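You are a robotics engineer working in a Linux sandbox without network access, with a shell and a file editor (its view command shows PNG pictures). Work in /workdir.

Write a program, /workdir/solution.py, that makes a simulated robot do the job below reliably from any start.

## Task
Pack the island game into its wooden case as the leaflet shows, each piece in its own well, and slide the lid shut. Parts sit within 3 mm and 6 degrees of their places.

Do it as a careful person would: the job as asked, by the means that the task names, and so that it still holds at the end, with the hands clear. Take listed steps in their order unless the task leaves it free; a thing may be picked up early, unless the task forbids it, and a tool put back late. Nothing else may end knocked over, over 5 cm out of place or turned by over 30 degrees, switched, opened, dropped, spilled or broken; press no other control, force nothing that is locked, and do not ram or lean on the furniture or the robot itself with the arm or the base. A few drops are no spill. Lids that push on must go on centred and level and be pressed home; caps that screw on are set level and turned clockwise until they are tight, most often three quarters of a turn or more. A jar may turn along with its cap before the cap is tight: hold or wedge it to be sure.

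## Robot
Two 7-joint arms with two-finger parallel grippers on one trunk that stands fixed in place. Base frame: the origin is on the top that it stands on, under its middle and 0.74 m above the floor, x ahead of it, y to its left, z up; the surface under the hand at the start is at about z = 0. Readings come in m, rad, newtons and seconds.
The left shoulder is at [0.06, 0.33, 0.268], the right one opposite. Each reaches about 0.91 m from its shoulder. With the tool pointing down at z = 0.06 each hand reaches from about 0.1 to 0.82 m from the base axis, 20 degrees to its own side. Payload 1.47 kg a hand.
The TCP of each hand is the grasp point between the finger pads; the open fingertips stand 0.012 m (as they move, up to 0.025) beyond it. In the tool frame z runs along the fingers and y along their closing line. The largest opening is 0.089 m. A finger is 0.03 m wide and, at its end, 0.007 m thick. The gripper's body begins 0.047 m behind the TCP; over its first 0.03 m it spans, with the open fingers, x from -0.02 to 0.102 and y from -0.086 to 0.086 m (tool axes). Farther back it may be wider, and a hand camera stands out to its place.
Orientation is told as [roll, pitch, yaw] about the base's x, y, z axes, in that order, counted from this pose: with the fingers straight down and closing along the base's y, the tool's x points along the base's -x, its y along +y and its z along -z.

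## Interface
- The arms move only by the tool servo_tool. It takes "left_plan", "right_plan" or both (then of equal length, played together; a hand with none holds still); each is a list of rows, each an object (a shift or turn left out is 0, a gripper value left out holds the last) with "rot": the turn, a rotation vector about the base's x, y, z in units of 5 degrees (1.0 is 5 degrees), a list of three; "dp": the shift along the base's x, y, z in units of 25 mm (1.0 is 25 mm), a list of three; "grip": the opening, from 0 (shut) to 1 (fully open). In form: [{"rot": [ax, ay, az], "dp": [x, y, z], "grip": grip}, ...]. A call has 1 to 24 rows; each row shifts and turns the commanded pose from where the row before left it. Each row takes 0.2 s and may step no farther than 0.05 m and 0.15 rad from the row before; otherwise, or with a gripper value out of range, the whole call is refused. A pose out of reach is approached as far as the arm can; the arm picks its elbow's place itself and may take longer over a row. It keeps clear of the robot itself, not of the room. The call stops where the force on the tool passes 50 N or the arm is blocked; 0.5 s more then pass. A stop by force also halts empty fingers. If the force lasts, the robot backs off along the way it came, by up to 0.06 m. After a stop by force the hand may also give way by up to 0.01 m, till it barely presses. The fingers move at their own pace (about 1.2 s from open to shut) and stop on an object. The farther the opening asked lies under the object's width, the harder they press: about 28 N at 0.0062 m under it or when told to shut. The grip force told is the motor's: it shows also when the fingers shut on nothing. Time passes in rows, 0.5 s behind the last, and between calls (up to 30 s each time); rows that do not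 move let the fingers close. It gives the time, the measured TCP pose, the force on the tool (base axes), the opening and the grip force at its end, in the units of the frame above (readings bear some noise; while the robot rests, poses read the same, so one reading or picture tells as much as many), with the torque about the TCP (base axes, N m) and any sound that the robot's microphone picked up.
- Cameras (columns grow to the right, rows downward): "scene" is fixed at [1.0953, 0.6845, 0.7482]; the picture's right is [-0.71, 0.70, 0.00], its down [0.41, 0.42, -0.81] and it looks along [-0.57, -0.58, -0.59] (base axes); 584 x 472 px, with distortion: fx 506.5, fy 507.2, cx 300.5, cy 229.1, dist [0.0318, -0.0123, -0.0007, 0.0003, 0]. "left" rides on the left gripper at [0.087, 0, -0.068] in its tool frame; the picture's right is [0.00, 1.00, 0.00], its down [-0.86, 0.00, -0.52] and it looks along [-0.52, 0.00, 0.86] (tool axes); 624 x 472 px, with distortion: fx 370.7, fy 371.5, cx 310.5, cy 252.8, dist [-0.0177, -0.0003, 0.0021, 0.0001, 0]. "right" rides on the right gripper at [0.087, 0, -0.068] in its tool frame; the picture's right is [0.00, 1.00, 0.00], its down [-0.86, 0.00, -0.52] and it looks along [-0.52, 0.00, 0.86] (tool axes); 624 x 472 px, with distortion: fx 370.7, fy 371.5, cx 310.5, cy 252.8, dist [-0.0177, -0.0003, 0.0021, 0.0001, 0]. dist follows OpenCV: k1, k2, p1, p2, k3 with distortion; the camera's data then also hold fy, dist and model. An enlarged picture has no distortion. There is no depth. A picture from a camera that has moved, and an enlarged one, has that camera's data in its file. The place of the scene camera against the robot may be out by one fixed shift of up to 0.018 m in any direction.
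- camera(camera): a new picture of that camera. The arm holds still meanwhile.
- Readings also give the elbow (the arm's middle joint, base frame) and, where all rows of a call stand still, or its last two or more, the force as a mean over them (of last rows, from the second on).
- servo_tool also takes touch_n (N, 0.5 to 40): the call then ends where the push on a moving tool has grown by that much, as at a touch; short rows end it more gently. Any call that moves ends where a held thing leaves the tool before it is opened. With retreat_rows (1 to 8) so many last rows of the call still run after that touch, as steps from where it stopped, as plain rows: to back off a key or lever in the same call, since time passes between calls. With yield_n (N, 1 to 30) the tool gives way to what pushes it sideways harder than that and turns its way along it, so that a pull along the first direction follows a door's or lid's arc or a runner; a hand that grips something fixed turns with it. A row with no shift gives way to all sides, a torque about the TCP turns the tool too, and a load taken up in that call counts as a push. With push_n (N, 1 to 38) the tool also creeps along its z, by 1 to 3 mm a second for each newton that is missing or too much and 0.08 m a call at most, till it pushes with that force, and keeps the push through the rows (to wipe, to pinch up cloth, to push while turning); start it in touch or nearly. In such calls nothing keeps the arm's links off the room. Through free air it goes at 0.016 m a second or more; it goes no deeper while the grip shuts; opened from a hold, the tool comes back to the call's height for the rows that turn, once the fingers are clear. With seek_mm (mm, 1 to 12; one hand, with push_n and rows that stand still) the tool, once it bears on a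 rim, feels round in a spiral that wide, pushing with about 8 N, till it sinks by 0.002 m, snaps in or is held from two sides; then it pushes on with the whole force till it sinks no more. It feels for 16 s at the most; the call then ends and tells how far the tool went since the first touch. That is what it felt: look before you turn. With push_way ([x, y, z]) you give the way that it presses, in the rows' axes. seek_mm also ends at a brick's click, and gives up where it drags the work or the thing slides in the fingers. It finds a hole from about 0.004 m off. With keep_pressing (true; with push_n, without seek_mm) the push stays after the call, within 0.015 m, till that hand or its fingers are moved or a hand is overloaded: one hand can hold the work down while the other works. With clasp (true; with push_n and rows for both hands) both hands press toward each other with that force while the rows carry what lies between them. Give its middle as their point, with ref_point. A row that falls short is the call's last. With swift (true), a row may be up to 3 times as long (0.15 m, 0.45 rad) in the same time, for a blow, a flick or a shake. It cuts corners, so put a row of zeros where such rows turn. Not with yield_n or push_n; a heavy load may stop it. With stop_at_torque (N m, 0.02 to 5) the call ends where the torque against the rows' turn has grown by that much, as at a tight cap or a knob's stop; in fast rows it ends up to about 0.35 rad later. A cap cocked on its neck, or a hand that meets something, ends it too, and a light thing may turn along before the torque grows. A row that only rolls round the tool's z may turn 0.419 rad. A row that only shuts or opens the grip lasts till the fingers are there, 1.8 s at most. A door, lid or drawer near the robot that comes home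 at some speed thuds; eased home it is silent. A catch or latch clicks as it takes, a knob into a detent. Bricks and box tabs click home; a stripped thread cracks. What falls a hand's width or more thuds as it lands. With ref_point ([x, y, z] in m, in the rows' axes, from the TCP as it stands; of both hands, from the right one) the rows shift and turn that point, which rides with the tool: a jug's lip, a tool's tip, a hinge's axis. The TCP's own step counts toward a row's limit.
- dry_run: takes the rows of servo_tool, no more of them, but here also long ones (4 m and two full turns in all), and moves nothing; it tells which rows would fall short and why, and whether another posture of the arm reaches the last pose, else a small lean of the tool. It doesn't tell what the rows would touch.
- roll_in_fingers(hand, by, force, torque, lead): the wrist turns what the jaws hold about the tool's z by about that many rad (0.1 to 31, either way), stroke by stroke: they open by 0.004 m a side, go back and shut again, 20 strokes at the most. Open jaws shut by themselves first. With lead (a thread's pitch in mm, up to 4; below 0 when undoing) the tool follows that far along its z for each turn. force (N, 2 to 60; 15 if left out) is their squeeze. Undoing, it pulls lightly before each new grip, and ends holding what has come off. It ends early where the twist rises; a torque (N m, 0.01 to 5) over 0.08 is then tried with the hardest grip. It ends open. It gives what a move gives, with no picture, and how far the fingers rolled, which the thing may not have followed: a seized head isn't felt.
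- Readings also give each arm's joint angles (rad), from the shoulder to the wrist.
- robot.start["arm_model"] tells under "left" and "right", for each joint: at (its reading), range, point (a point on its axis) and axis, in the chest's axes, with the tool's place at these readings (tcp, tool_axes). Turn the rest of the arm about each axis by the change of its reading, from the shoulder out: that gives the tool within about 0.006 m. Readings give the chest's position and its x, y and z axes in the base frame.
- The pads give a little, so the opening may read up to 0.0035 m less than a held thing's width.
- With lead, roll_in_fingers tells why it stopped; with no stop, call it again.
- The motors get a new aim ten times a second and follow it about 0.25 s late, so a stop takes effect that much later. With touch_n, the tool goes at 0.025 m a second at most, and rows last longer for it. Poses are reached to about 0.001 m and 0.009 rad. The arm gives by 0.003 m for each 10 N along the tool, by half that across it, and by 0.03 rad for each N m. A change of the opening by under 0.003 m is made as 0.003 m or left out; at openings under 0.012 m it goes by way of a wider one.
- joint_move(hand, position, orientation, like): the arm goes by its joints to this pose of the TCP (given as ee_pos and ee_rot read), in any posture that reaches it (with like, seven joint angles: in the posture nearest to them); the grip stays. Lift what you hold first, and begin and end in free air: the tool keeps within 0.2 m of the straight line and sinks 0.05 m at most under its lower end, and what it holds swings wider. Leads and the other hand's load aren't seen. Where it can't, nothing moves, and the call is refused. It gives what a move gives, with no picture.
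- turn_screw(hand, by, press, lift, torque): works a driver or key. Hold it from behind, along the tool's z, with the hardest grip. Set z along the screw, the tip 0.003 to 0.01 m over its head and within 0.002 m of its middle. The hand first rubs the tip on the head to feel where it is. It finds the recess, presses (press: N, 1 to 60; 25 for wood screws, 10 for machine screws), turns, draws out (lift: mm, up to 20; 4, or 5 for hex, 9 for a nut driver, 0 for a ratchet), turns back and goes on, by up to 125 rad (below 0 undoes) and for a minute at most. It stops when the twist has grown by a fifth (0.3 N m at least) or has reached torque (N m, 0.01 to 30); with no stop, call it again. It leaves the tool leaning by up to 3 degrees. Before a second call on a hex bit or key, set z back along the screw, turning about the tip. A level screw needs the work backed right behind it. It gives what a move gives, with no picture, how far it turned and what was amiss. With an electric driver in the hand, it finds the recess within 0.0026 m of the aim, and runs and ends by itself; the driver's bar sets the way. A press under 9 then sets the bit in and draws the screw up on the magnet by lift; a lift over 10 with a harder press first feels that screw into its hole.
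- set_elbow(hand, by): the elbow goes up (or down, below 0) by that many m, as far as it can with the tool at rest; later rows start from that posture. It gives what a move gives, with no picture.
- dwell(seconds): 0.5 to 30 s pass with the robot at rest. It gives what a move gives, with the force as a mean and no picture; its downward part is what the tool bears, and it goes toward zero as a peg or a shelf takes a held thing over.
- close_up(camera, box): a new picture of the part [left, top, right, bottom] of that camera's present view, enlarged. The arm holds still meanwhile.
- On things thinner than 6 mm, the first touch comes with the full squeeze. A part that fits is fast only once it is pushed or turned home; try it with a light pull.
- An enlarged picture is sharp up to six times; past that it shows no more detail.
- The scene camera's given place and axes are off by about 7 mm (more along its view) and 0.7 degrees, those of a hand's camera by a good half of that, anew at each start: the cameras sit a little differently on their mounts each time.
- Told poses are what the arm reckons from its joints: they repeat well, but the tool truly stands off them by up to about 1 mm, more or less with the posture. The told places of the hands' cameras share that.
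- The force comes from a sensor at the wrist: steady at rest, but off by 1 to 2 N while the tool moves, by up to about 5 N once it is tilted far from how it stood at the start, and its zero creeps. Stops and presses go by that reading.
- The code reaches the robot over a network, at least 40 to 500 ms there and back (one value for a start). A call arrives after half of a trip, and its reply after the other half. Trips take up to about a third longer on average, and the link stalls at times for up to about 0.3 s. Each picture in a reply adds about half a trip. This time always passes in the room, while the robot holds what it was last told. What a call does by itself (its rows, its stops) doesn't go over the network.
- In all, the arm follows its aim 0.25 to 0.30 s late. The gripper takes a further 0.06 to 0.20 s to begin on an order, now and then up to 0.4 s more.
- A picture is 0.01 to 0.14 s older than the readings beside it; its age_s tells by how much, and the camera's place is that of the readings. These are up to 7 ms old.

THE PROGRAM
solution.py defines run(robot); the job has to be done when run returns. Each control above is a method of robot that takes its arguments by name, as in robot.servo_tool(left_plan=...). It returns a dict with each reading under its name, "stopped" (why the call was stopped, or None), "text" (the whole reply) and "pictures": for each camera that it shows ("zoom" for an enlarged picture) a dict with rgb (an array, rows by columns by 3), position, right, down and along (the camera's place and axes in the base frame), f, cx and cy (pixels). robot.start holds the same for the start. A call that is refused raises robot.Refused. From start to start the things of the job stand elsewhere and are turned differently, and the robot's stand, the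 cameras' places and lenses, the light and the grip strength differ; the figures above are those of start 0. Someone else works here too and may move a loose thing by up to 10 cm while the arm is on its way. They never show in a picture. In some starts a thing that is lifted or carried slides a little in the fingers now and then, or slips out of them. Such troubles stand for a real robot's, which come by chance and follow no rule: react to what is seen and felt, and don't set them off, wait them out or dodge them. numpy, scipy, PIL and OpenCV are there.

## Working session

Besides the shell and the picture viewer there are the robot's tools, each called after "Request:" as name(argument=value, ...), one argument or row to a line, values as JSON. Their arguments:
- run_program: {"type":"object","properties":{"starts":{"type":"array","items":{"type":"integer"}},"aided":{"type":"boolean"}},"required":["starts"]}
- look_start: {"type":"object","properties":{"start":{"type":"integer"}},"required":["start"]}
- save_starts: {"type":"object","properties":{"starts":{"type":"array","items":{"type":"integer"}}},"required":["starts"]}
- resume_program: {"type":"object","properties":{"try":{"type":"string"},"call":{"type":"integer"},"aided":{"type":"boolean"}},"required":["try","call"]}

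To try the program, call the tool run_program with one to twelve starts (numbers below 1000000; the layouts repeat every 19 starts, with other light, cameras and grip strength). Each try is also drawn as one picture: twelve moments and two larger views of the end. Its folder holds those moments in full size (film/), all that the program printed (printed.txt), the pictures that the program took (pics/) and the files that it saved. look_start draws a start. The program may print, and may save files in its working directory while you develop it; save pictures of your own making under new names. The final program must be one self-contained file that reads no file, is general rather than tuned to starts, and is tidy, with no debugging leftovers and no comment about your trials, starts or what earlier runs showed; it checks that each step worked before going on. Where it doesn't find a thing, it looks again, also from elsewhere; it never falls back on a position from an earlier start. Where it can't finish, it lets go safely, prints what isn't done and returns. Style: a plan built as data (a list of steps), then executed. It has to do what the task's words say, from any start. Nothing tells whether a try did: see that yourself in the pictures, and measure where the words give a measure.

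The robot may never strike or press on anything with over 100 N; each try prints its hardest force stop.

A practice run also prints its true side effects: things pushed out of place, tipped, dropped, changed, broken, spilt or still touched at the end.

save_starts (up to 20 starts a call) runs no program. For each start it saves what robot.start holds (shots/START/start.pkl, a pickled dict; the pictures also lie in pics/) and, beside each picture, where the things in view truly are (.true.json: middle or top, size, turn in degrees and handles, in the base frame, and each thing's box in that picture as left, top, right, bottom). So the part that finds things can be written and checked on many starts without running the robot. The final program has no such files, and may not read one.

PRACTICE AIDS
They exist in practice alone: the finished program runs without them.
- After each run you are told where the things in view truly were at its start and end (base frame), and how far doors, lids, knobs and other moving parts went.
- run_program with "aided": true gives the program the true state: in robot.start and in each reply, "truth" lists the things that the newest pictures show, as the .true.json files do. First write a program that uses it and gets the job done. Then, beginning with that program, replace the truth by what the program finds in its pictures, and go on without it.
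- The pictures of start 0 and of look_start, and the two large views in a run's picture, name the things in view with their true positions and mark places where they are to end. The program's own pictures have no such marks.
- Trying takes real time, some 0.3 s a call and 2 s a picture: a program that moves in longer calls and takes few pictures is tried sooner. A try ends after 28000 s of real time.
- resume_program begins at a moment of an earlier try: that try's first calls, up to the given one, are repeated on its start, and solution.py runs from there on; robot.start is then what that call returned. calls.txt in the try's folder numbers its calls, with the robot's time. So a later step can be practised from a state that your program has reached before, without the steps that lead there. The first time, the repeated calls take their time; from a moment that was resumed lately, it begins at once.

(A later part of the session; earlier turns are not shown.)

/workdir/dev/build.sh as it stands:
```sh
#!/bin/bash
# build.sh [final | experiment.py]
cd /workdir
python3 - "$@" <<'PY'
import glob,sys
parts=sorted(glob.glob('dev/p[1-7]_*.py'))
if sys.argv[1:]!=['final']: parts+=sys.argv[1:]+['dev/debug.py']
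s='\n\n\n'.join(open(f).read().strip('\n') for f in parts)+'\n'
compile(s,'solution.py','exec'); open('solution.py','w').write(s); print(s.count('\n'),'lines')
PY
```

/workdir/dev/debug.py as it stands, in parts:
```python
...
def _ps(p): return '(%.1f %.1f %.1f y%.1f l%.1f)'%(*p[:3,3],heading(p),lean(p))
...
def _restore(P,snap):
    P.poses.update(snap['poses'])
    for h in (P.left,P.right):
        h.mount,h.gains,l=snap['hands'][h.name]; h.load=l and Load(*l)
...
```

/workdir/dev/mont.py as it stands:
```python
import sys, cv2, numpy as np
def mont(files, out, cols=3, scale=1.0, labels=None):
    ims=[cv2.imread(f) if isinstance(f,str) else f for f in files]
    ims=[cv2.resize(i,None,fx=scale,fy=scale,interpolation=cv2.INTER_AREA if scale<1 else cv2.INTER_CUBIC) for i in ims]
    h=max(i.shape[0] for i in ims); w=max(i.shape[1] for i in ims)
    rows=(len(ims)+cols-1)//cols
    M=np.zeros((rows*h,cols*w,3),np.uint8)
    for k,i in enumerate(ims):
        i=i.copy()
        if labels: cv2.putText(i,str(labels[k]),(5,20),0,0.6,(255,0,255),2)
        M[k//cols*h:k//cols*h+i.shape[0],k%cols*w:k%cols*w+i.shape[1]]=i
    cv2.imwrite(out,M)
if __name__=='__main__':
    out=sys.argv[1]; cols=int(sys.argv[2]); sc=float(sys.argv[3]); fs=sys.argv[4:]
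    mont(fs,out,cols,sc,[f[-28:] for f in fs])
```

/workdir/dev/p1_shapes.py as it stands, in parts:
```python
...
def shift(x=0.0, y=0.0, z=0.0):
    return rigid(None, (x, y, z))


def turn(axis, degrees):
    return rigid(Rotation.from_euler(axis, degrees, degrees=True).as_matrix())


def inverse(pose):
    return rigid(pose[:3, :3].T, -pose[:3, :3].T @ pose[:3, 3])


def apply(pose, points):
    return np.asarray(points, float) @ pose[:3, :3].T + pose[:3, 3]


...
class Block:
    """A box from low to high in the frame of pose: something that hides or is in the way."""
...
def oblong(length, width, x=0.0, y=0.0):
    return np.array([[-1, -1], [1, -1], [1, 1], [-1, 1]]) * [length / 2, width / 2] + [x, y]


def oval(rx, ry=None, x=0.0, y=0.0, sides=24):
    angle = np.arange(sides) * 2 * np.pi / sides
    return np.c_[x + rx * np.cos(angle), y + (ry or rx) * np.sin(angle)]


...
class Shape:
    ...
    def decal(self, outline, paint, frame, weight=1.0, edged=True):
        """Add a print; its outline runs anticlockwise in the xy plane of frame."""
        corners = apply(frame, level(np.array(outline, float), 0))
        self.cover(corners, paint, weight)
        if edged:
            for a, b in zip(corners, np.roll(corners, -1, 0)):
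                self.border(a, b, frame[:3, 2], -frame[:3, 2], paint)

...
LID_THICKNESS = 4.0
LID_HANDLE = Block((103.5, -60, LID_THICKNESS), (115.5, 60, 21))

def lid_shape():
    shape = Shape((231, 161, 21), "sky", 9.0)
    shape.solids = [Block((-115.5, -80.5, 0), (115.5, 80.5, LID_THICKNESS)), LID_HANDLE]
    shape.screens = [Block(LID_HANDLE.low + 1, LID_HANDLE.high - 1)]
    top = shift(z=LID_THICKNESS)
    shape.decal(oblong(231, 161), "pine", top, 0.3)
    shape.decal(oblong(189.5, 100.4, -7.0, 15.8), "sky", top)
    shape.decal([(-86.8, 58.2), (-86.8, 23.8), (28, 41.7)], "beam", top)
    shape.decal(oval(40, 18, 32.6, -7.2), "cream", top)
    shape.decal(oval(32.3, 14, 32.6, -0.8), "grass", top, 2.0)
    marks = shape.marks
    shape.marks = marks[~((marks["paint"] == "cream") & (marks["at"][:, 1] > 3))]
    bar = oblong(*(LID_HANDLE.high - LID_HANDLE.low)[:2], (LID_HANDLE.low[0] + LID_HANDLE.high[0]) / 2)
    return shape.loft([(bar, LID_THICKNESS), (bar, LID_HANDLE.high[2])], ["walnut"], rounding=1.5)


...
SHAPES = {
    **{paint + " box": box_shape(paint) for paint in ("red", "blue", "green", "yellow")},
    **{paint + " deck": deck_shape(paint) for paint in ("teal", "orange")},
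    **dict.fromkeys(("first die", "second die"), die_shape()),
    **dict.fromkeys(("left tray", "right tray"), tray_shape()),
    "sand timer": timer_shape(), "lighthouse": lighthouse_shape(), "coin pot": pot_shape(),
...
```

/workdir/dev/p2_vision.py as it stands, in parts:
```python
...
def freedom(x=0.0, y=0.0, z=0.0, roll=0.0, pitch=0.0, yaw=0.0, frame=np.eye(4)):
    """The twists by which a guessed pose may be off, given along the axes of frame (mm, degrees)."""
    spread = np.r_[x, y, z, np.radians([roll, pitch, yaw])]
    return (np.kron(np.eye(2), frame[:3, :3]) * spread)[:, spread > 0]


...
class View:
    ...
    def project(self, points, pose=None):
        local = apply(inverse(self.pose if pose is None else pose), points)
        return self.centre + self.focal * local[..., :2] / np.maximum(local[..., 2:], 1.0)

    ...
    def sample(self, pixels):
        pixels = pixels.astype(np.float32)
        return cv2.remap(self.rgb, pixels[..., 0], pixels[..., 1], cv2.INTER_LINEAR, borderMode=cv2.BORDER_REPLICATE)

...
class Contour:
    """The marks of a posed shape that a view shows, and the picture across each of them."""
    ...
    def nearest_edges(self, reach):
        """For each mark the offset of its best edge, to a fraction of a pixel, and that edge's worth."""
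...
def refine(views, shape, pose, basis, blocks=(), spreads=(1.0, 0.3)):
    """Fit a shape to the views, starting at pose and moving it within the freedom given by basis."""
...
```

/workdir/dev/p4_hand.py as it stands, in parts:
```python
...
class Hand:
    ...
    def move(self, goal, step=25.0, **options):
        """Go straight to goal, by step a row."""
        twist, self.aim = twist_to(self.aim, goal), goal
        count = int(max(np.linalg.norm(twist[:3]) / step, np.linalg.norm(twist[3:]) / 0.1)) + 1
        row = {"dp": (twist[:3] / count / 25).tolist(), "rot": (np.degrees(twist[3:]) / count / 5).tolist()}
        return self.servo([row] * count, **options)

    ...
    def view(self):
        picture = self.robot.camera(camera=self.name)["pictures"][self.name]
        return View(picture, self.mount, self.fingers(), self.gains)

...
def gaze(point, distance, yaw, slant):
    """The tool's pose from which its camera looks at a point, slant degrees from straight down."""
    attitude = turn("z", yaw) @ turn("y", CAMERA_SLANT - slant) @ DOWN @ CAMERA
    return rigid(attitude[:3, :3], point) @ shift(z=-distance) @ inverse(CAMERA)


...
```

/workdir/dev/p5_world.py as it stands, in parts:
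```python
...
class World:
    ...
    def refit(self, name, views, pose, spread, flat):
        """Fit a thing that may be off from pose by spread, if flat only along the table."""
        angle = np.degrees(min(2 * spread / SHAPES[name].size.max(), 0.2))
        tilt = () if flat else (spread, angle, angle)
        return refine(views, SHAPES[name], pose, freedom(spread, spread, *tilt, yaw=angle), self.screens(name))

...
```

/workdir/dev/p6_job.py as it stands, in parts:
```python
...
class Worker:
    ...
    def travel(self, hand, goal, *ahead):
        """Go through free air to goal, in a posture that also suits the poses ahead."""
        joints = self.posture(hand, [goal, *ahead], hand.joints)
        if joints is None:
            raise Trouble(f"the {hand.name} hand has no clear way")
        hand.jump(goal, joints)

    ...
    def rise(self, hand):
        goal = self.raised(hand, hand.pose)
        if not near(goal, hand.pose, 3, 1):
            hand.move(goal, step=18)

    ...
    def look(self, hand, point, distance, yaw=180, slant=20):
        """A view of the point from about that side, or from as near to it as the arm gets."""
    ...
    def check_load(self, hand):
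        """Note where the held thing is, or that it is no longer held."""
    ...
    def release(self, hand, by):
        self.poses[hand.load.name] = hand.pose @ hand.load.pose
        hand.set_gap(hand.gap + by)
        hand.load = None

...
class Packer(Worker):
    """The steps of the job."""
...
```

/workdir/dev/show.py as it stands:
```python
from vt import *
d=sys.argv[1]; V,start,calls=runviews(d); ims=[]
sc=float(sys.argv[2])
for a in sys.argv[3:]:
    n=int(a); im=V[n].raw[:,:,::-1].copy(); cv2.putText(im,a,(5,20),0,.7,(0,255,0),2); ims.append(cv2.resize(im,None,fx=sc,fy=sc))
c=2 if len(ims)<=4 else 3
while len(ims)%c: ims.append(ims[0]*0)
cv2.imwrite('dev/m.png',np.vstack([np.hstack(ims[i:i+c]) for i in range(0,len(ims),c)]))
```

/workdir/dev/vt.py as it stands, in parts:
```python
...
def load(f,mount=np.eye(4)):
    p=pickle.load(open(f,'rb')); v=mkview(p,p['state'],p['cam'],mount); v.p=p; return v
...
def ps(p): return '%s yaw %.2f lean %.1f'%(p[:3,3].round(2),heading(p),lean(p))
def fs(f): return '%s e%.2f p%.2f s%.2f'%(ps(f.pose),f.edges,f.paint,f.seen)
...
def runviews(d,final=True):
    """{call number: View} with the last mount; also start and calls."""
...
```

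```bash
cd /workdir && cat > dev/lg.sh <<'E'
#!/bin/bash
# lg.sh run [from-pattern]
sed 's/ q3 [-0-9.]* */ /; s/[0-9]* (\(right\|left\) hand): the force on the tool changed by as much as was asked/TOUCH/; s/{.touch_n.: \([0-9.]*\)}/t\1/' /workdir/runs/$1/log.txt | cut -c1-${W:-160}
E
chmod +x dev/lg.sh; dev/lg.sh 009_start1; python3 dev/show.py runs/009_start1 0.8 4 8 10 25 32 34
```

```text
#1 t404 l j (544.8 1.3 181.4 y179.8 l11.1) F -0.3 -0.1 0.2 T 0.03 -0.04 0.0 g88.9/0 
> follow case V2
 refit case [V2] (531.6 1.1 0.0 y86.0 l0.0) 3.00 => (531.5 1.3 0.0 y86.0 l0.0) e0.71 p0.79 s0.47 m0.74
< follow True
#3 t406 l j (461.5 139.3 112.3 y-89.8 l28.9) F -0.2 -0.2 0.3 T 0.06 -0.03 0.01 g88.9/0 
#5 t408 l j (617.3 128.0 111.9 y-90.2 l28.6) F -0.5 -0.3 0.0 T 0.06 -0.07 0.04 g88.9/0 
#7 t409 l j (472.2 129.9 114.1 y-135.0 l23.7) F 0.2 -0.2 0.4 T 0.05 0.01 -0.02 g88.9/0 
#9 t412 l j (539.2 126.9 158.3 y-90.2 l1.3) F -0.4 -0.1 -0.1 T 0.01 -0.04 0.0 g88.9/0 
#11 t417 l j (473.7 246.5 178.3 y90.1 l1.0) F 0.0 0.1 0.3 T -0.01 0.01 0.0 g88.9/0 
#13 t421 l j (474.1 344.6 177.6 y-90.1 l1.1) F -0.2 0.3 0.2 T -0.05 -0.03 0.0 g88.9/0 
#15 t424 l j (523.7 295.3 178.3 y-180.0 l1.0) F -0.2 0.3 0.2 T -0.04 -0.01 -0.01 g88.9/0 
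refit lid [V12] (474.1 295.6 14.0 y88.9 l0.0) 3.00 False => (474.4 296.8 15.4 y88.9 l0.4) e0.91 p0.91 s1.00 m0.91
refit lid [V14] (474.1 295.6 14.0 y88.9 l0.0) 3.00 False => (474.4 295.6 15.3 y89.0 l0.4) e0.90 p0.89 s1.00 m0.90
refit lid [V16] (474.1 295.6 14.0 y88.9 l0.0) 3.00 False => (474.1 296.3 16.5 y89.0 l0.5) e0.90 p0.91 s1.00 m0.90
refit lid [V12 V14 V16] (474.1 295.6 14.0 y88.9 l0.0) 3.00 => (474.3 296.2 16.4 y89.0 l0.4) e0.87 p0.90 s1.00 m0.88
> carry lid [[(109.5 0.0 30.9 y90.0 l0.0) 12 34]] [left] (548.8 250.2 56.0 y86.0 l0.0) [72 110 150]
 > take left lid [(109.5 0.0 30.9 y90.0 l0.0) 12 34]
  #17 t426 l j (476.3 405.7 100.2 y179.2 l0.5) F -0.4 0.2 0.2 T -0.02 -0.05 0.0 g88.9/0 
  #18 t428 l s (476.1 405.9 100.0 y179.2 l0.5) F -0.1 0.1 0.4 T 0.0 -0.02 0.0 g34.1/0 
  > follow lid V19
   refit lid [V19] (474.3 296.2 16.4 y89.0 l0.4) 3.00 => (473.6 296.3 16.7 y88.9 l0.8) e0.89 p0.90 s0.63 m0.89
  < follow True
  #20 t429 l s (475.0 405.3 91.9 y178.7 l0.5) F 0.1 0.2 0.2 T -0.04 0.02 0.0 g34.1/0 
  #21 t431 l s (475.3 405.7 47.4 y178.7 l0.5) F 0.0 0.0 0.3 T 0.0 0.0 -0.01 g34.1/0 t5 
  refit lid [V22] (473.6 296.3 16.7 y88.9 l0.8) 1.50 => (473.5 296.4 16.9 y88.9 l0.6) e0.75 p0.86 s0.34 m0.74
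  #23 t433 l s (475.2 405.7 47.4 y178.7 l0.5) F 0.1 0.0 0.5 T 0.1 -0.1 0.01 g14.1/27 
 #24 t435 l s (475.6 405.7 103.1 y178.7 l0.1) F 0.0 -0.2 -0.9 T 0.14 0.0 0.0 g14.1/28 
 #25 t436 l j (513.7 382.5 102.8 y178.6 l0.2) F -0.2 -0.1 -0.8 T 0.13 -0.04 0.0 g14.1/28 
 #26 t437 l j (550.8 359.4 103.1 y178.7 l0.1) F 0.0 -0.1 -0.6 T 0.11 -0.01 -0.01 g14.1/28 
 #27 t438 l j (556.5 359.0 102.7 y176.1 l0.3) F -0.2 0.0 -1.1 T 0.11 -0.05 -0.01 g14.1/28 
< carry left
> measure_load left V28
 refine [V28] (549.0 249.7 72.1 y86.1 l0.3) => (549.2 250.5 72.1 y86.1 l0.3) e0.72 p0.87 s0.33 m0.71
 refine [V28] (549.0 249.7 72.1 y86.1 l0.3) => (549.2 250.5 71.9 y86.1 l0.1) e0.73 p0.87 s0.35 m0.74
#29 t440 l s (555.8 358.1 86.3 y176.1 l0.1) F -0.2 0.2 -0.3 T 0.07 -0.03 0.01 g14.1/28 t4 
refit lid [V30] (548.7 249.6 55.6 y86.1 l0.1) 2.00 False => (548.8 249.4 55.7 y86.0 l0.1) e0.76 p0.87 s0.35 m0.76
#31 t444 r j (539.7 -20.9 238.5 y90.3 l13.7) F 0.1 -0.2 -0.2 T 0.04 0.01 -0.01 g88.9/0 
refit lid [V32] (548.7 249.6 55.6 y86.1 l0.1) 2.00 False => (551.1 251.5 54.0 y85.8 l0.2) e0.90 p0.88 s1.00 m0.89
refit case [V32] (531.5 1.3 0.0 y86.0 l0.0) 2.00 False => (532.1 1.6 -0.1 y85.6 l0.1) e0.90 p0.86 s0.36 m0.85
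#33 t447 r j (632.9 -51.0 258.3 y119.7 l18.9) F 0.0 -0.1 -0.2 T 0.02 0.01 -0.01 g88.9/0 
refit lid [V34] (548.7 249.6 55.6 y86.1 l0.1) 2.00 False => (550.1 250.9 54.8 y85.8 l0.0) e0.88 p0.83 s1.00 m0.87
refit case [V34] (531.5 1.3 0.0 y86.0 l0.0) 2.00 False => (532.2 1.4 -0.3 y85.6 l0.5) e0.86 p0.84 s0.40 m0.85
#35 t449 r j (538.2 30.2 233.9 y89.9 l3.6) F -0.2 -0.1 -0.2 T 0.02 -0.03 -0.02 g88.9/0 
refit lid [V36] (548.7 249.6 55.6 y86.1 l0.1) 2.00 False => (550.1 250.9 54.4 y85.9 l0.2) e0.91 p0.89 s1.00 m0.90
refit case [V36] (531.5 1.3 0.0 y86.0 l0.0) 2.00 False => (531.9 1.1 0.4 y85.8 l0.1) e0.88 p0.87 s0.34 m0.82Traceback (most recent call last):
  File "/workdir/dev/show.py", line 5, in <module>
    n=int(a); im=V[n].raw[:,:,::-1].copy(); cv2.putText(im,a,(5,20),0,.7,(0,255,0),2); ims.append(cv2.resize(im,None,fx=sc,fy=sc))
                 ~^^^
KeyError: 25
```

View /workdir/dev/m.png

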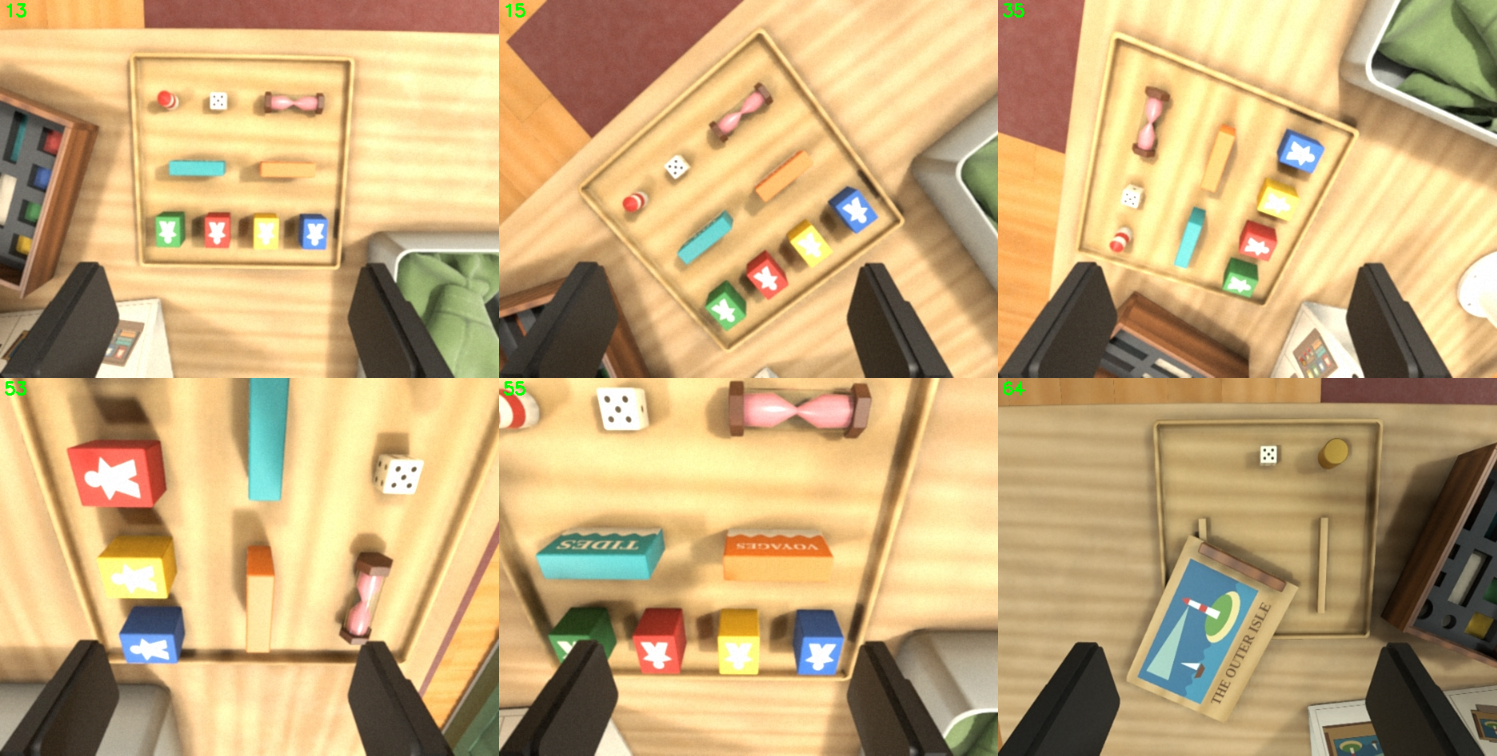

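```bash
cd /workdir && python3 dev/show.py runs/009_start1 0.8 2 4 8 10 30 32
```

```text
(no output)
```

View /workdir/dev/m.png

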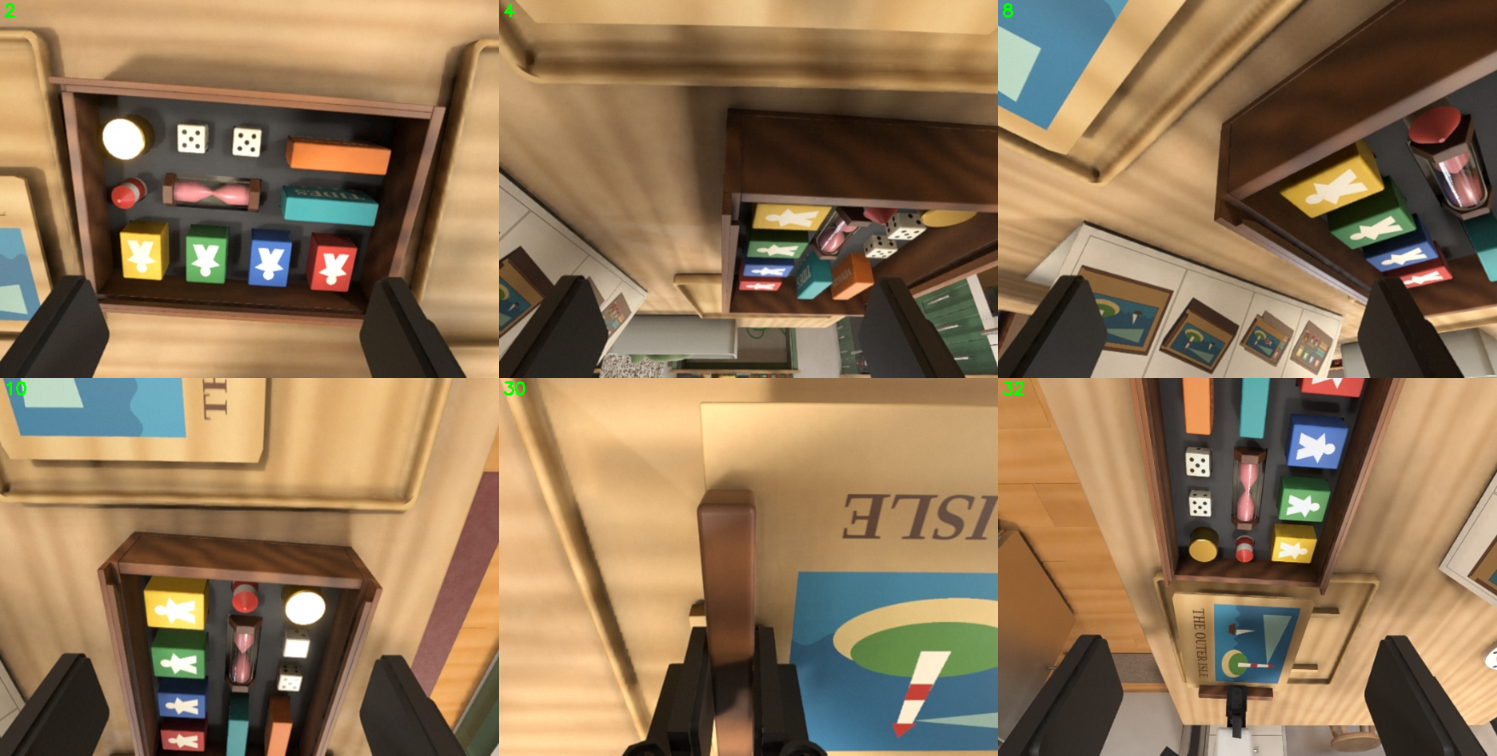

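```bash
cd /workdir && cat > dev/t19.py <<'E'
from vt import *
V,start,calls=runviews('runs/009_start1')
for t in V[16].truth or []:
    if 'lid' in t['name'] or 'case' in t['name']: print(t)
lid=shift(474.3,296.2,0)@turn('z',89.0)
def rect(v,frame,xs,ys):
    P=np.stack([*np.meshgrid(xs,ys),np.zeros((len(ys),len(xs)))],-1); return v.sample(v.project(apply(frame,P)))
xs,ys=np.arange(-110,90,.5),np.arange(75,-75,-.5)
for z in np.arange(18,25,.5):
    I=[np.log(rect(V[n],lid@shift(z=z),xs,ys)+6) for n in(12,14,16)]; I=[i-cv2.GaussianBlur(i,(0,0),6) for i in I]
    print(z,[round(float(((I[a]-I[b])**2).mean()*1e3),2) for a,b in((0,1),(1,2),(0,2))])
case=shift(531.8,1.3)@turn('z',85.9)
xs,ys=np.arange(95,130,.1),np.arange(90,65,-.1)
for n in (4,6,8,10): print(n,fs(refine([V[n]],SHAPES['case'],case,freedom(1,1,yaw=.5))))
# end face x=120: y horizontal, z vertical
F=case@shift(120)@turn('z',90)@turn('x',90)
ims=[]
for n,y0 in((4,65),(8,65),(6,-90)):
    im=rect(V[n],F,np.arange(y0,y0+25,.05),np.arange(70,45,-.05)); im=(255*(im.clip(0)/255)**.5).astype('u1')[:,:,::-1].copy()
    for k in range(0,26):
        c=(0,255,0) if k%5==0 else (0,120,0); cv2.line(im,(0,k*20),(12,k*20),c); cv2.line(im,(k*20,0),(k*20,12),c)
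        for j in range(0,26,5):
            if k%5==0: cv2.circle(im,(j*20,k*20),1,(0,255,0),-1)
    ims.append(im)
cv2.imwrite('dev/m.png',np.hstack(ims))
E
python3 dev/t19.py
```

```text
{'name': 'game case', 'centre': [0.532, 0.001, 0.032], 'size': [0.24, 0.17, 0.064], 'yaw': 86.0, 'tilt': 0, 'foot_top_z': [0.0, 0.064]}
{'name': 'sliding lid', 'centre': [0.475, 0.296, 0.028], 'size': [0.231, 0.161, 0.021], 'yaw': 89.0, 'tilt': 0, 'foot_top_z': [0.017, 0.038]}
18.0 [9.43, 10.06, 9.74]
18.5 [8.77, 8.3, 7.81]
19.0 [7.57, 6.42, 5.78]
19.5 [5.89, 4.57, 3.8]
20.0 [3.96, 2.93, 2.11]
20.5 [2.23, 1.73, 0.93]
21.0 [1.23, 1.14, 0.45]
21.5 [1.32, 1.29, 0.76]
22.0 [2.49, 2.16, 1.84]
22.5 [4.35, 3.62, 3.48]
23.0 [6.35, 5.47, 5.46]
23.5 [8.04, 7.47, 7.56]
24.0 [9.2, 9.43, 9.57]
24.5 [9.83, 11.28, 11.38]
4 [531.56   0.5    0.  ] yaw 86.06 lean 0.0 e0.58 p0.17 s0.91
6 [531.66   0.8    0.  ] yaw 85.93 lean 0.0 e0.53 p0.29 s0.89
8 [531.4    1.23   0.  ] yaw 85.75 lean 0.0 e0.43 p0.18 s0.54
10 [531.74   1.34   0.  ] yaw 85.94 lean 0.0 e0.52 p0.37 s0.88
```

View /workdir/dev/m.png

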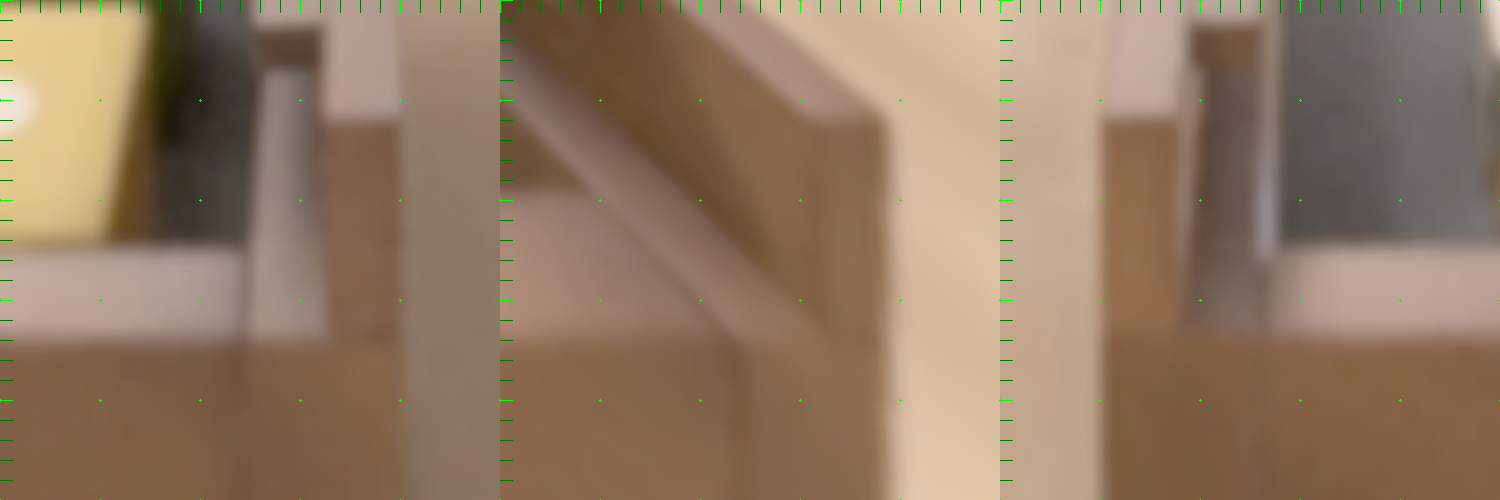

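```bash
cd /workdir && cat > dev/t20.py <<'E'
from vt import *
V,start,calls=runviews('runs/009_start1')
sh=SHAPES['lid']
lid=shift(474.3,296.2,17.2)@turn('z',89.0)
vs=[V[n] for n in (12,14,16)]
lid=refine(vs,sh,lid,freedom(1,1,yaw=.5)).pose; print(ps(lid))
import collections
R=collections.defaultdict(list)
for i,v in enumerate(vs+[V[19],V[22]]):
    c=Contour(v,sh,lid,[]); o,w=c.nearest_edges(5)
    for l,p,oo,ww,J in zip(c.local,c.paints,o,w,c.jacobian):
        g=J[:3]@lid[:3,:3]; g2=g[:2]; d=g2*oo/(g2@g2); ax=abs(g2).argmax()
        if ww>.3: R[p,'xy'[ax],round(l[ax]/(1 if p in('pine','sky','walnut') else 20))*(1 if p in('pine','sky','walnut') else 20),round(l[2])].append((i,d[ax]))
for k in sorted(R):
    a=np.array(R[k])
    if len(a)>5: print(k,[round(float(np.median(a[a[:,0]==i,1])),2) if (a[:,0]==i).any() else None for i in range(5)])
P=np.stack([*np.meshgrid(np.arange(-125,125,.25),np.arange(90,-90,-.25)),np.full((720,1000),4.)],-1)
im=V[16].sample(V[16].project(apply(lid,P))).clip(0,255).astype('u1')[:,:,::-1].copy()
for m in sh.marks:
    if m['at'][2]<5: cv2.circle(im,(int((m['at'][0]+125)*4),int((90-m['at'][1])*4)),1,(0,0,255),-1)
cv2.imwrite('dev/m.png',im)
E
python3 dev/t20.py | sed 's/np.str_//'
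```

```text
[474.45 296.28  17.2 ] yaw 89.15 lean 0.0
(('beam'), 'x', -80, 4) [0.19, 0.22, 0.06, None, None]
(('beam'), 'y', 20, 4) [-0.03, -0.22, -0.53, None, None]
(('beam'), 'y', 40, 4) [-0.18, -0.33, -0.52, -0.11, 0.0]
(('beam'), 'y', 60, 4) [0.0, -0.09, -0.17, 0.17, None]
(('cream'), 'x', 0, 4) [-0.16, -0.24, -0.12, 0.12, None]
(('cream'), 'x', 60, 4) [0.24, 0.18, 0.26, 0.24, 0.25]
(('cream'), 'x', 80, 4) [0.45, 0.33, 0.41, 0.43, 0.49]
(('cream'), 'y', -20, 4) [0.31, 0.19, 0.15, 0.67, 0.65]
(('grass'), 'x', 0, 4) [0.11, 0.06, 0.11, 0.27, None]
(('grass'), 'x', 60, 4) [-0.1, 0.15, 0.18, 0.35, 0.48]
(('grass'), 'y', -20, 4) [0.28, 0.27, 0.18, 0.65, 0.59]
(('grass'), 'y', 0, 4) [0.38, 0.34, 0.29, 0.6, 0.47]
(('grass'), 'y', 20, 4) [0.57, 0.54, 0.45, 0.8, 0.78]
(('pine'), 'x', -116, 4) [0.16, 0.72, 0.6, None, None]
(('pine'), 'x', 116, 4) [-0.39, -0.5, -0.47, -0.41, -0.36]
(('pine'), 'y', -80, 4) [0.89, 0.73, 0.0, 0.63, 0.55]
(('pine'), 'y', 80, 4) [-1.07, -1.11, -1.12, -1.11, None]
(('sky'), 'x', -102, 4) [0.17, 0.55, 0.3, None, None]
(('sky'), 'x', 88, 4) [-0.57, -0.33, -0.11, -0.1, -0.04]
(('sky'), 'y', -34, 4) [0.5, 0.39, 0.32, 0.64, 0.54]
(('sky'), 'y', 66, 4) [-0.57, -0.69, -1.11, -0.67, None]
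(('walnut'), 'x', 104, 4) [-2.16, None, None, None, None]
(('walnut'), 'x', 104, 5) [None, None, -1.58, None, None]
(('walnut'), 'x', 104, 20) [None, -1.44, None, -1.23, -0.59]
(('walnut'), 'x', 104, 21) [-2.85, None, -1.47, None, None]
(('walnut'), 'x', 115, 5) [None, -0.33, None, None, None]
(('walnut'), 'x', 115, 20) [None, None, -0.02, 0.04, 0.03]
(('walnut'), 'x', 115, 21) [-0.71, -0.44, None, None, None]
(('walnut'), 'y', -60, 5) [None, None, -0.58, -0.11, 0.08]
(('walnut'), 'y', -60, 21) [None, None, 0.22, 0.11, -0.36]
```

View /workdir/dev/m.png

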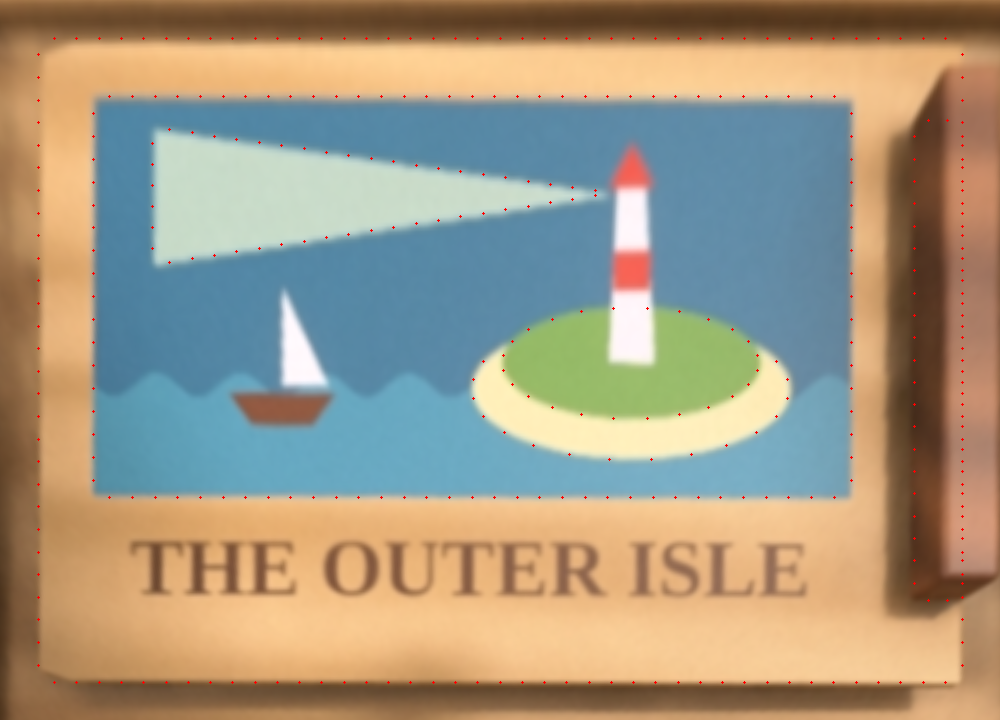

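```bash
cd /workdir && python3 - <<'E'
f='dev/p1_shapes.py'; s=open(f).read()
s=s.replace("Block((103.5, -60, LID_THICKNESS)","Block((101.5, -60, LID_THICKNESS)")
s=s.replace('shape.decal(oblong(231, 161), "pine", top, 0.3)','shape.decal(oblong(230.2, 159.4), "pine", top, 0.3)')
s=s.replace("oblong(189.5, 100.4, -7.0, 15.8)","oblong(189, 99.2, -7.0, 15.9)")
s=s.replace("oval(40, 18, 32.6, -7.2)","oval(40.2, 18, 32.7, -6.6)").replace("oval(32.3, 14, 32.6, -0.8)","oval(32.3, 14, 32.7, -0.1)")
open(f,'w').write(s)
E
cat >> dev/debug.py <<'E'
def _resume(robot,d,i=-1,first=None):
    st,calls=_pk.load(open('/workdir/runs/%s/calls.pkl'%d,'rb'))
    if first: st=_pk.load(open('/workdir/runs/%s/calls.pkl'%first,'rb'))[0]
    robot.start={**st,**{k:v for k,v in dict(robot.start).items() if k!='pictures'}}
    P=Packer(robot); _restore(P,calls[i][3]); _PK[0]=P; return P
def _tr(r):
    print('TRUTH',[(t['name'][:9],t['centre'],t['yaw'],t.get('tilt')) for t in r.get('truth') or [] if 'lid' in t['name'] or 'case' in t['name']])
E
cat > dev/e7.py <<'E'
def experiment(robot):
    P=_resume(robot,'009_start1',first='008_start1'); L,R=P.left,P.right
    case=P.poses['case']
    def rel():
        v=R.view(); _tr(_CALLS[-1][2]); P.check_load(L) if L.load else None
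        a=P.world.refit('lid',[v],P.poses['lid'],2.0,False); b=P.world.refit('case',[v],case,2.0,True)
        r=inverse(b.pose)@a.pose; print('REL',_ps(r),apply(r,(-115.5,0,0)).round(1)); return r
    r=rel()
    L.load=L.load._replace(pose=inverse(L.pose)@case@r)
    def at(nose,z): return case@shift(nose+115.5,0,z)@inverse(L.load.pose)
    L.move(at(124,55.5)); rel()
    L.move(at(108,55.5),step=3,touch_n=3)
    L.move(at(100,53.6),step=3,touch_n=3); rel()
    for x in (80,50,20,-10,-40,-70,-95):
        if L.move(at(x,53.6),step=5,touch_n=5): rel()
    rel()
    for x in (-103,-107,-110,-113,-117,-121):
        L.move(at(x,53.6),step=2,touch_n=8); print(L.readings['text'][:200].split('\n')[0]); rel()
E
dev/build.sh dev/e7.py; tail -1 runs/009_start1/calls.txt
```

```text
1631 lines
282 449.6 s camera
```

Request:
resume_program(
  try="009_start1",
  call=282,
  aided=true,
)

```text
start 1: the program ran to its end; ended at 482 s after 26 calls; force stops 0; side effects: game lid is still touched; picture: runs/010_start1/film.png
truly, at the start (base frame, m): game case middle [0.532, -0.003, 0.032], turned 88.0 degrees; player box middle [0.424, -0.283, 0.023], turned 90.0 degrees; player box middle [0.424, -0.413, 0.023], turned 90.0 degrees; player box middle [0.424, -0.218, 0.023], turned 90.0 degrees; player box middle [0.424, -0.348, 0.023], turned 90.0 degrees; card deck middle [0.509, -0.258, 0.027], turned 90.0 degrees; card deck middle [0.509, -0.373, 0.027], turned 90.0 degrees; sand timer middle [0.594, -0.38, 0.017], turned -180.0 degrees; game die middle [0.594, -0.282, 0.015], turned 90.0 degrees; game die middle [0.617, 0.293, 0.015], turned 89.0 degrees; coin pot middle [0.615, 0.213, 0.022], turned 89.0 degrees; lighthouse pawn middle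 [0.594, -0.217, 0.026], turned 90.0 degrees; sliding lid middle [0.475, 0.296, 0.028], turned 89.0 degrees; island game tray middle [0.517, 0.295, 0.009], turned 89.0 degrees; island game leaflet middle [0.202, -0.069, 0.133], turned 90.0 degrees; island game tray middle [0.509, -0.313, 0.008], turned 90.0 degrees
truly, at the end (base frame, m): game case middle [0.532, 0.001, 0.032], turned 86.0 degrees; player box middle [0.48, -0.074, 0.025], turned 86.0 degrees; player box middle [0.485, -0.021, 0.025], turned 86.0 degrees; player box middle [0.489, 0.03, 0.025], turned 86.0 degrees; player box middle [0.492, 0.082, 0.025], turned 85.0 degrees; card deck middle [0.533, -0.065, 0.028], turned 85.0 degrees; card deck middle [0.573, -0.068, 0.028], turned 85.0 degrees; sand timer middle [0.54, 0.025, 0.023], turned 176.0 degrees; game die middle [0.582, -0.004, 0.023], turned 85.0 degrees; game die middle [0.584, 0.037, 0.023], turned 176.0 degrees; coin pot middle [0.586, 0.084, 0.026], turned 95.0 degrees; lighthouse pawn middle [0.543, 0.089, 0.03], turned 84.0 degrees; sliding lid middle [0.534, 0.013, 0.064], turned 86.0 degrees; island game tray middle [0.517, 0.295, 0.009], turned 89.0 degrees; island game leaflet middle [0.202, -0.069, 0.133], turned 90.0 degrees; island game tray middle [0.509, -0.313, 0.008], turned 90.0 degrees
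 cpu 5
```

```bash
cd /workdir && dev/lg.sh 010_start1 | grep -v "^time_s"; python3 dev/show.py runs/010_start1 0.8 6 14 26
```

```text
TRUTH [('game case', [0.532, 0.001, 0.032], 86.0, 0), ('sliding l', [0.55, 0.249, 0.067], 86.0, 0)]
refit lid [V1] (548.6 249.8 56.0 y86.1 l0.2) 2.00 False => (550.6 248.5 56.3 y86.0 l0.4) e0.90 p0.88 s1.00 m0.90
refit case [V1] (531.5 1.3 0.0 y86.0 l0.0) 2.00 True => (532.1 1.2 0.0 y85.7 l0.0) e0.90 p0.86 s0.32 m0.82
REL (248.0 -0.1 56.3 y0.2 l0.4) [132.5  -0.6  56.5]
#2 t451 l s (555.5 350.6 85.9 y175.7 l0.1) F -0.1 0.1 -0.6 T 0.1 -0.02 0.0 g14.1/27 
TRUTH [('game case', [0.532, 0.001, 0.032], 86.0, 0), ('sliding l', [0.549, 0.242, 0.066], 86.0, 0)]
refit lid [V3] (548.0 241.0 55.4 y85.9 l0.3) 2.00 False => (549.8 240.9 55.5 y85.5 l0.4) e0.90 p0.89 s1.00 m0.90
refit case [V3] (531.5 1.3 0.0 y86.0 l0.0) 2.00 True => (532.2 1.3 0.0 y85.7 l0.0) e0.90 p0.85 s0.33 m0.82
REL (240.3 0.3 55.5 y-0.2 l0.4) [124.8   0.7  55.3]
#4 t454 l s (554.6 333.6 86.3 y175.7 l0.1) F 0.3 0.2 -0.4 T 0.08 0.01 0.02 g14.1/28 t3 
#5 t455 l s (553.5 326.2 84.1 y175.8 l0.2) F 0.0 0.0 -0.8 T 0.1 -0.08 0.08 g14.1/28 t3 
TRUTH [('game case', [0.532, 0.001, 0.032], 86.0, 0), ('sliding l', [0.547, 0.217, 0.064], 86.0, 0)]
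refit lid [V6] (546.1 216.6 53.6 y86.0 l0.3) 2.00 False => (547.8 216.5 53.7 y85.6 l0.3) e0.85 p0.88 s0.98 m0.86
refit case [V6] (531.5 1.3 0.0 y86.0 l0.0) 2.00 True => (532.2 1.2 0.0 y85.7 l0.0) e0.88 p0.85 s0.32 m0.81
REL (215.9 0.6 53.7 y-0.1 l0.3) [100.4   0.8  53.6]
#7 t457 l s (552.7 305.6 84.0 y175.7 l0.3) F 0.2 0.2 -0.4 T 0.02 -0.02 0.03 g14.1/28 t5 
#8 t459 l s (551.1 275.7 84.0 y175.6 l0.2) F -0.1 0.0 -0.4 T 0.07 -0.02 -0.01 g14.1/27 t5 
#9 t461 l s (549.2 245.1 84.1 y175.6 l0.2) F -0.1 0.2 -0.2 T 0.03 -0.02 -0.02 g14.1/28 t5 
#10 t463 l s (547.0 215.4 84.4 y175.6 l0.1) F -0.3 0.3 -0.4 T 0.07 -0.02 -0.01 g14.1/28 t5 
#11 t465 l s (545.1 185.6 84.6 y175.5 l0.2) F -0.6 -0.2 -1.2 T 0.15 -0.09 -0.01 g14.1/28 t5 
#12 t466 l s (543.3 155.4 84.6 y175.6 l0.2) F -0.6 0.3 -0.7 T 0.12 -0.01 -0.01 g14.1/27 t5 
#13 t468 l s (541.7 130.7 84.3 y175.7 l0.2) F 0.0 0.0 -0.7 T 0.1 -0.01 0.01 g14.1/28 t5 
TRUTH [('game case', [0.532, 0.001, 0.032], 86.0, 0), ('sliding l', [0.535, 0.022, 0.064], 86.0, 0)]
refit lid [V14] (534.1 21.2 53.6 y85.9 l0.3) 2.00 False => (535.1 21.4 53.9 y85.5 l0.2) e0.91 p0.90 s0.64 m0.91
refit case [V14] (531.5 1.3 0.0 y86.0 l0.0) 2.00 True => (532.8 1.2 0.0 y85.5 l0.0) e1.00 p1.00 s0.12 m0.72
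REL (20.3 -0.6 53.9 y-0.0 l0.2) [-95.2  -0.6  53.8]
#15 t470 l s (541.1 122.6 84.1 y175.6 l0.1) F -1.4 0.3 0.0 T 0.12 0.01 0.02 g14.1/28 t8 
TRUTH [('game case', [0.532, 0.001, 0.032], 86.0, 0), ('sliding l', [0.534, 0.014, 0.064], 86.0, 0)]
refit lid [V16] (533.4 13.0 53.6 y85.8 l0.3) 2.00 False => (534.6 13.5 54.0 y85.5 l0.3) e0.89 p0.90 s0.62 m0.89
refit case [V16] (531.5 1.3 0.0 y86.0 l0.0) 2.00 True => (532.9 1.2 0.0 y85.5 l0.0) e1.00 p0.99 s0.12 m0.72
REL (12.4 -0.7 54.0 y0.0 l0.3) [-103.1   -0.8   54. ]
#17 t472 l s (541.1 121.9 84.0 y175.7 l0.2) F 0.0 0.1 -0.5 T 0.06 -0.02 0.01 g14.1/28 t8 
TRUTH [('game case', [0.532, 0.001, 0.032], 86.0, 0), ('sliding l', [0.534, 0.013, 0.064], 86.0, 0)]
refit lid [V18] (533.5 12.3 53.5 y85.9 l0.3) 2.00 False => (534.4 12.7 53.7 y85.5 l0.2) e0.90 p0.89 s0.61 m0.90
refit case [V18] (531.5 1.3 0.0 y86.0 l0.0) 2.00 True => (532.9 1.1 0.0 y85.5 l0.0) e1.00 p0.99 s0.12 m0.72
REL (11.6 -0.6 53.7 y0.1 l0.2) [-103.9   -0.7   53.8]
#19 t474 l s (540.9 121.9 83.9 y175.7 l0.2) F 0.1 0.1 -0.7 T 0.04 -0.02 0.01 g14.1/28 t8 
TRUTH [('game case', [0.532, 0.001, 0.032], 86.0, 0), ('sliding l', [0.534, 0.013, 0.064], 86.0, 0)]
refit lid [V20] (533.3 12.3 53.4 y85.9 l0.3) 2.00 False => (534.3 12.7 53.7 y85.5 l0.2) e0.90 p0.89 s0.61 m0.90
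refit case [V20] (531.5 1.3 0.0 y86.0 l0.0) 2.00 True => (532.9 1.1 0.0 y85.5 l0.0) e1.00 p0.99 s0.12 m0.71
REL (11.7 -0.5 53.7 y0.0 l0.2) [-103.8   -0.5   53.7]
#21 t476 l s (540.9 121.9 83.9 y175.7 l0.2) F 0.1 0.1 -0.4 T 0.04 0.0 0.01 g14.1/28 t8 
TRUTH [('game case', [0.532, 0.001, 0.032], 86.0, 0), ('sliding l', [0.534, 0.013, 0.064], 86.0, 0)]
refit lid [V22] (533.3 12.3 53.4 y85.9 l0.3) 2.00 False => (534.3 12.7 53.7 y85.5 l0.2) e0.90 p0.89 s0.61 m0.90
refit case [V22] (531.5 1.3 0.0 y86.0 l0.0) 2.00 True => (532.9 1.2 0.0 y85.5 l0.0) e1.00 p0.99 s0.12 m0.71
REL (11.7 -0.5 53.7 y0.1 l0.2) [-103.8   -0.6   53.7]
#23 t479 l s (540.9 121.9 83.9 y175.7 l0.2) F 0.0 0.1 -0.6 T 0.04 -0.01 0.01 g14.1/28 t8 
TRUTH [('game case', [0.532, 0.001, 0.032], 86.0, 0), ('sliding l', [0.534, 0.013, 0.064], 86.0, 0)]
refit lid [V24] (533.3 12.3 53.4 y85.9 l0.3) 2.00 False => (534.3 12.7 53.7 y85.5 l0.2) e0.90 p0.89 s0.61 m0.90
refit case [V24] (531.5 1.3 0.0 y86.0 l0.0) 2.00 True => (532.9 1.2 0.0 y85.5 l0.0) e1.00 p0.99 s0.12 m0.71
REL (11.7 -0.5 53.7 y0.0 l0.2) [-103.8   -0.5   53.7]
#25 t482 l s (540.9 121.9 83.9 y175.7 l0.2) F 0.0 0.1 -0.6 T 0.04 -0.01 0.0 g14.1/28 t8 
TRUTH [('game case', [0.532, 0.001, 0.032], 86.0, 0), ('sliding l', [0.534, 0.013, 0.064], 86.0, 0)]
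refit lid [V26] (533.3 12.3 53.4 y85.9 l0.3) 2.00 False => (534.3 12.7 53.7 y85.5 l0.2) e0.90 p0.89 s0.61 m0.90
refit case [V26] (531.5 1.3 0.0 y86.0 l0.0) 2.00 True => (532.9 1.1 0.0 y85.5 l0.0) e1.00 p0.99 s0.12 m0.71
REL (11.6 -0.5 53.7 y0.1 l0.2) [-103.9   -0.6   53.7]
```

View /workdir/dev/m.png

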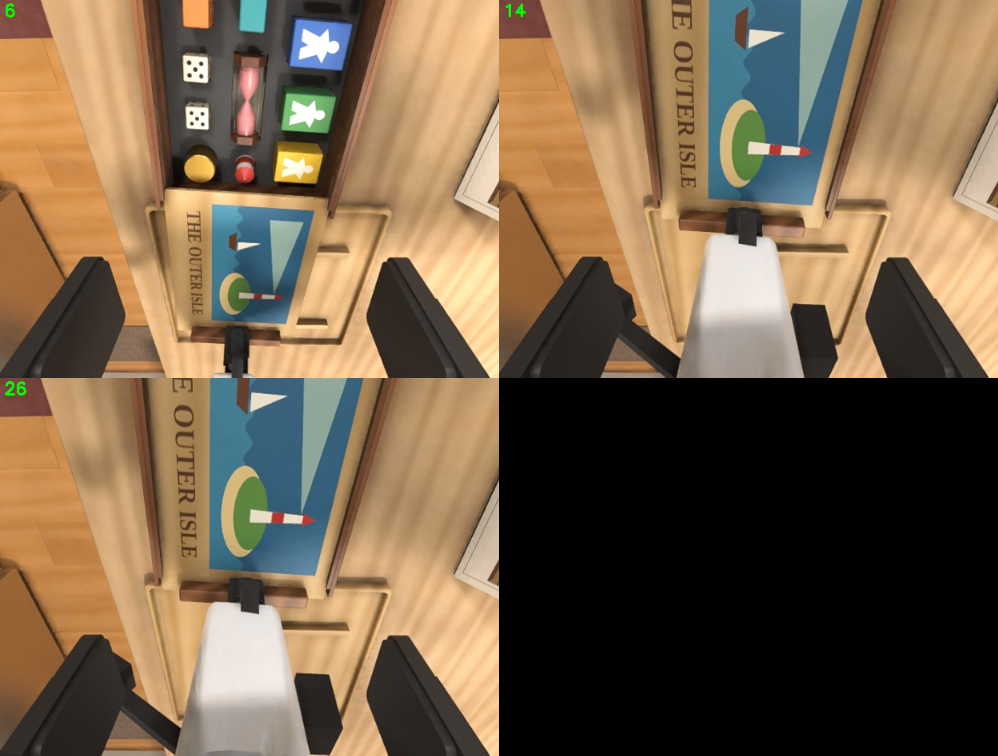

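```bash
cd /workdir && python3 - <<'E'
import pickle
st,c=pickle.load(open('runs/010_start1/calls.pkl','rb'))
print([l[:300] for l in c[22][2]['text'].split('\n') if not l.startswith(('left_','right_','chest','time'))])
E
cat > dev/e8.py <<'E'
def experiment(robot):
    P=_resume(robot,'010_start1',first='008_start1'); L,R=P.left,P.right
    case=P.poses['case']
    R.move(shift(0,-230,0)@R.pose)
    P.travel(R,gaze(apply(case,(0,0,50)),330,90,50))
    def rel():
        v=R.view(); _tr(_CALLS[-1][2]); P.check_load(L) if L.load else None
        a=P.world.refit('lid',[v],P.poses['lid'],2.0,False); b=P.world.refit('case',[v],P.poses['case'],3.0,True); P.poses['case']=b.pose
        r=inverse(b.pose)@a.pose; print('REL',_ps(r),apply(r,(-115.5,0,0)).round(1)); return r
    r=rel()
    def at(nose,z): return case@shift(nose+115.5,0,z)@inverse(L.load.pose)
    for x in (-107,-110,-113,-117,-121):
        L.move(at(x,53.6),step=2,touch_n=8); print([l[:300] for l in L.readings['text'].split('\n') if not l.startswith(('left_','right_','chest','time'))]); rel()
    P.release(L,10); P.rise(L)
    for yaw in (90,270,180):
        v=P.look(L,apply(case,(0,0,55)),260,yaw,20); _tr(_CALLS[-1][2])
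        a=P.world.refit('lid',[v],P.poses['lid'],2.0,False); b=P.world.refit('case',[v],P.poses['case'],3.0,True)
        print('REL',_ps(inverse(b.pose)@a.pose))
E
dev/build.sh dev/e8.py; tail -1 runs/010_start1/calls.txt
```

```text
["left joints allow a turn about the tool's z of: [0.0, -2.793]"]
1631 lines
308 482.4 s camera
```

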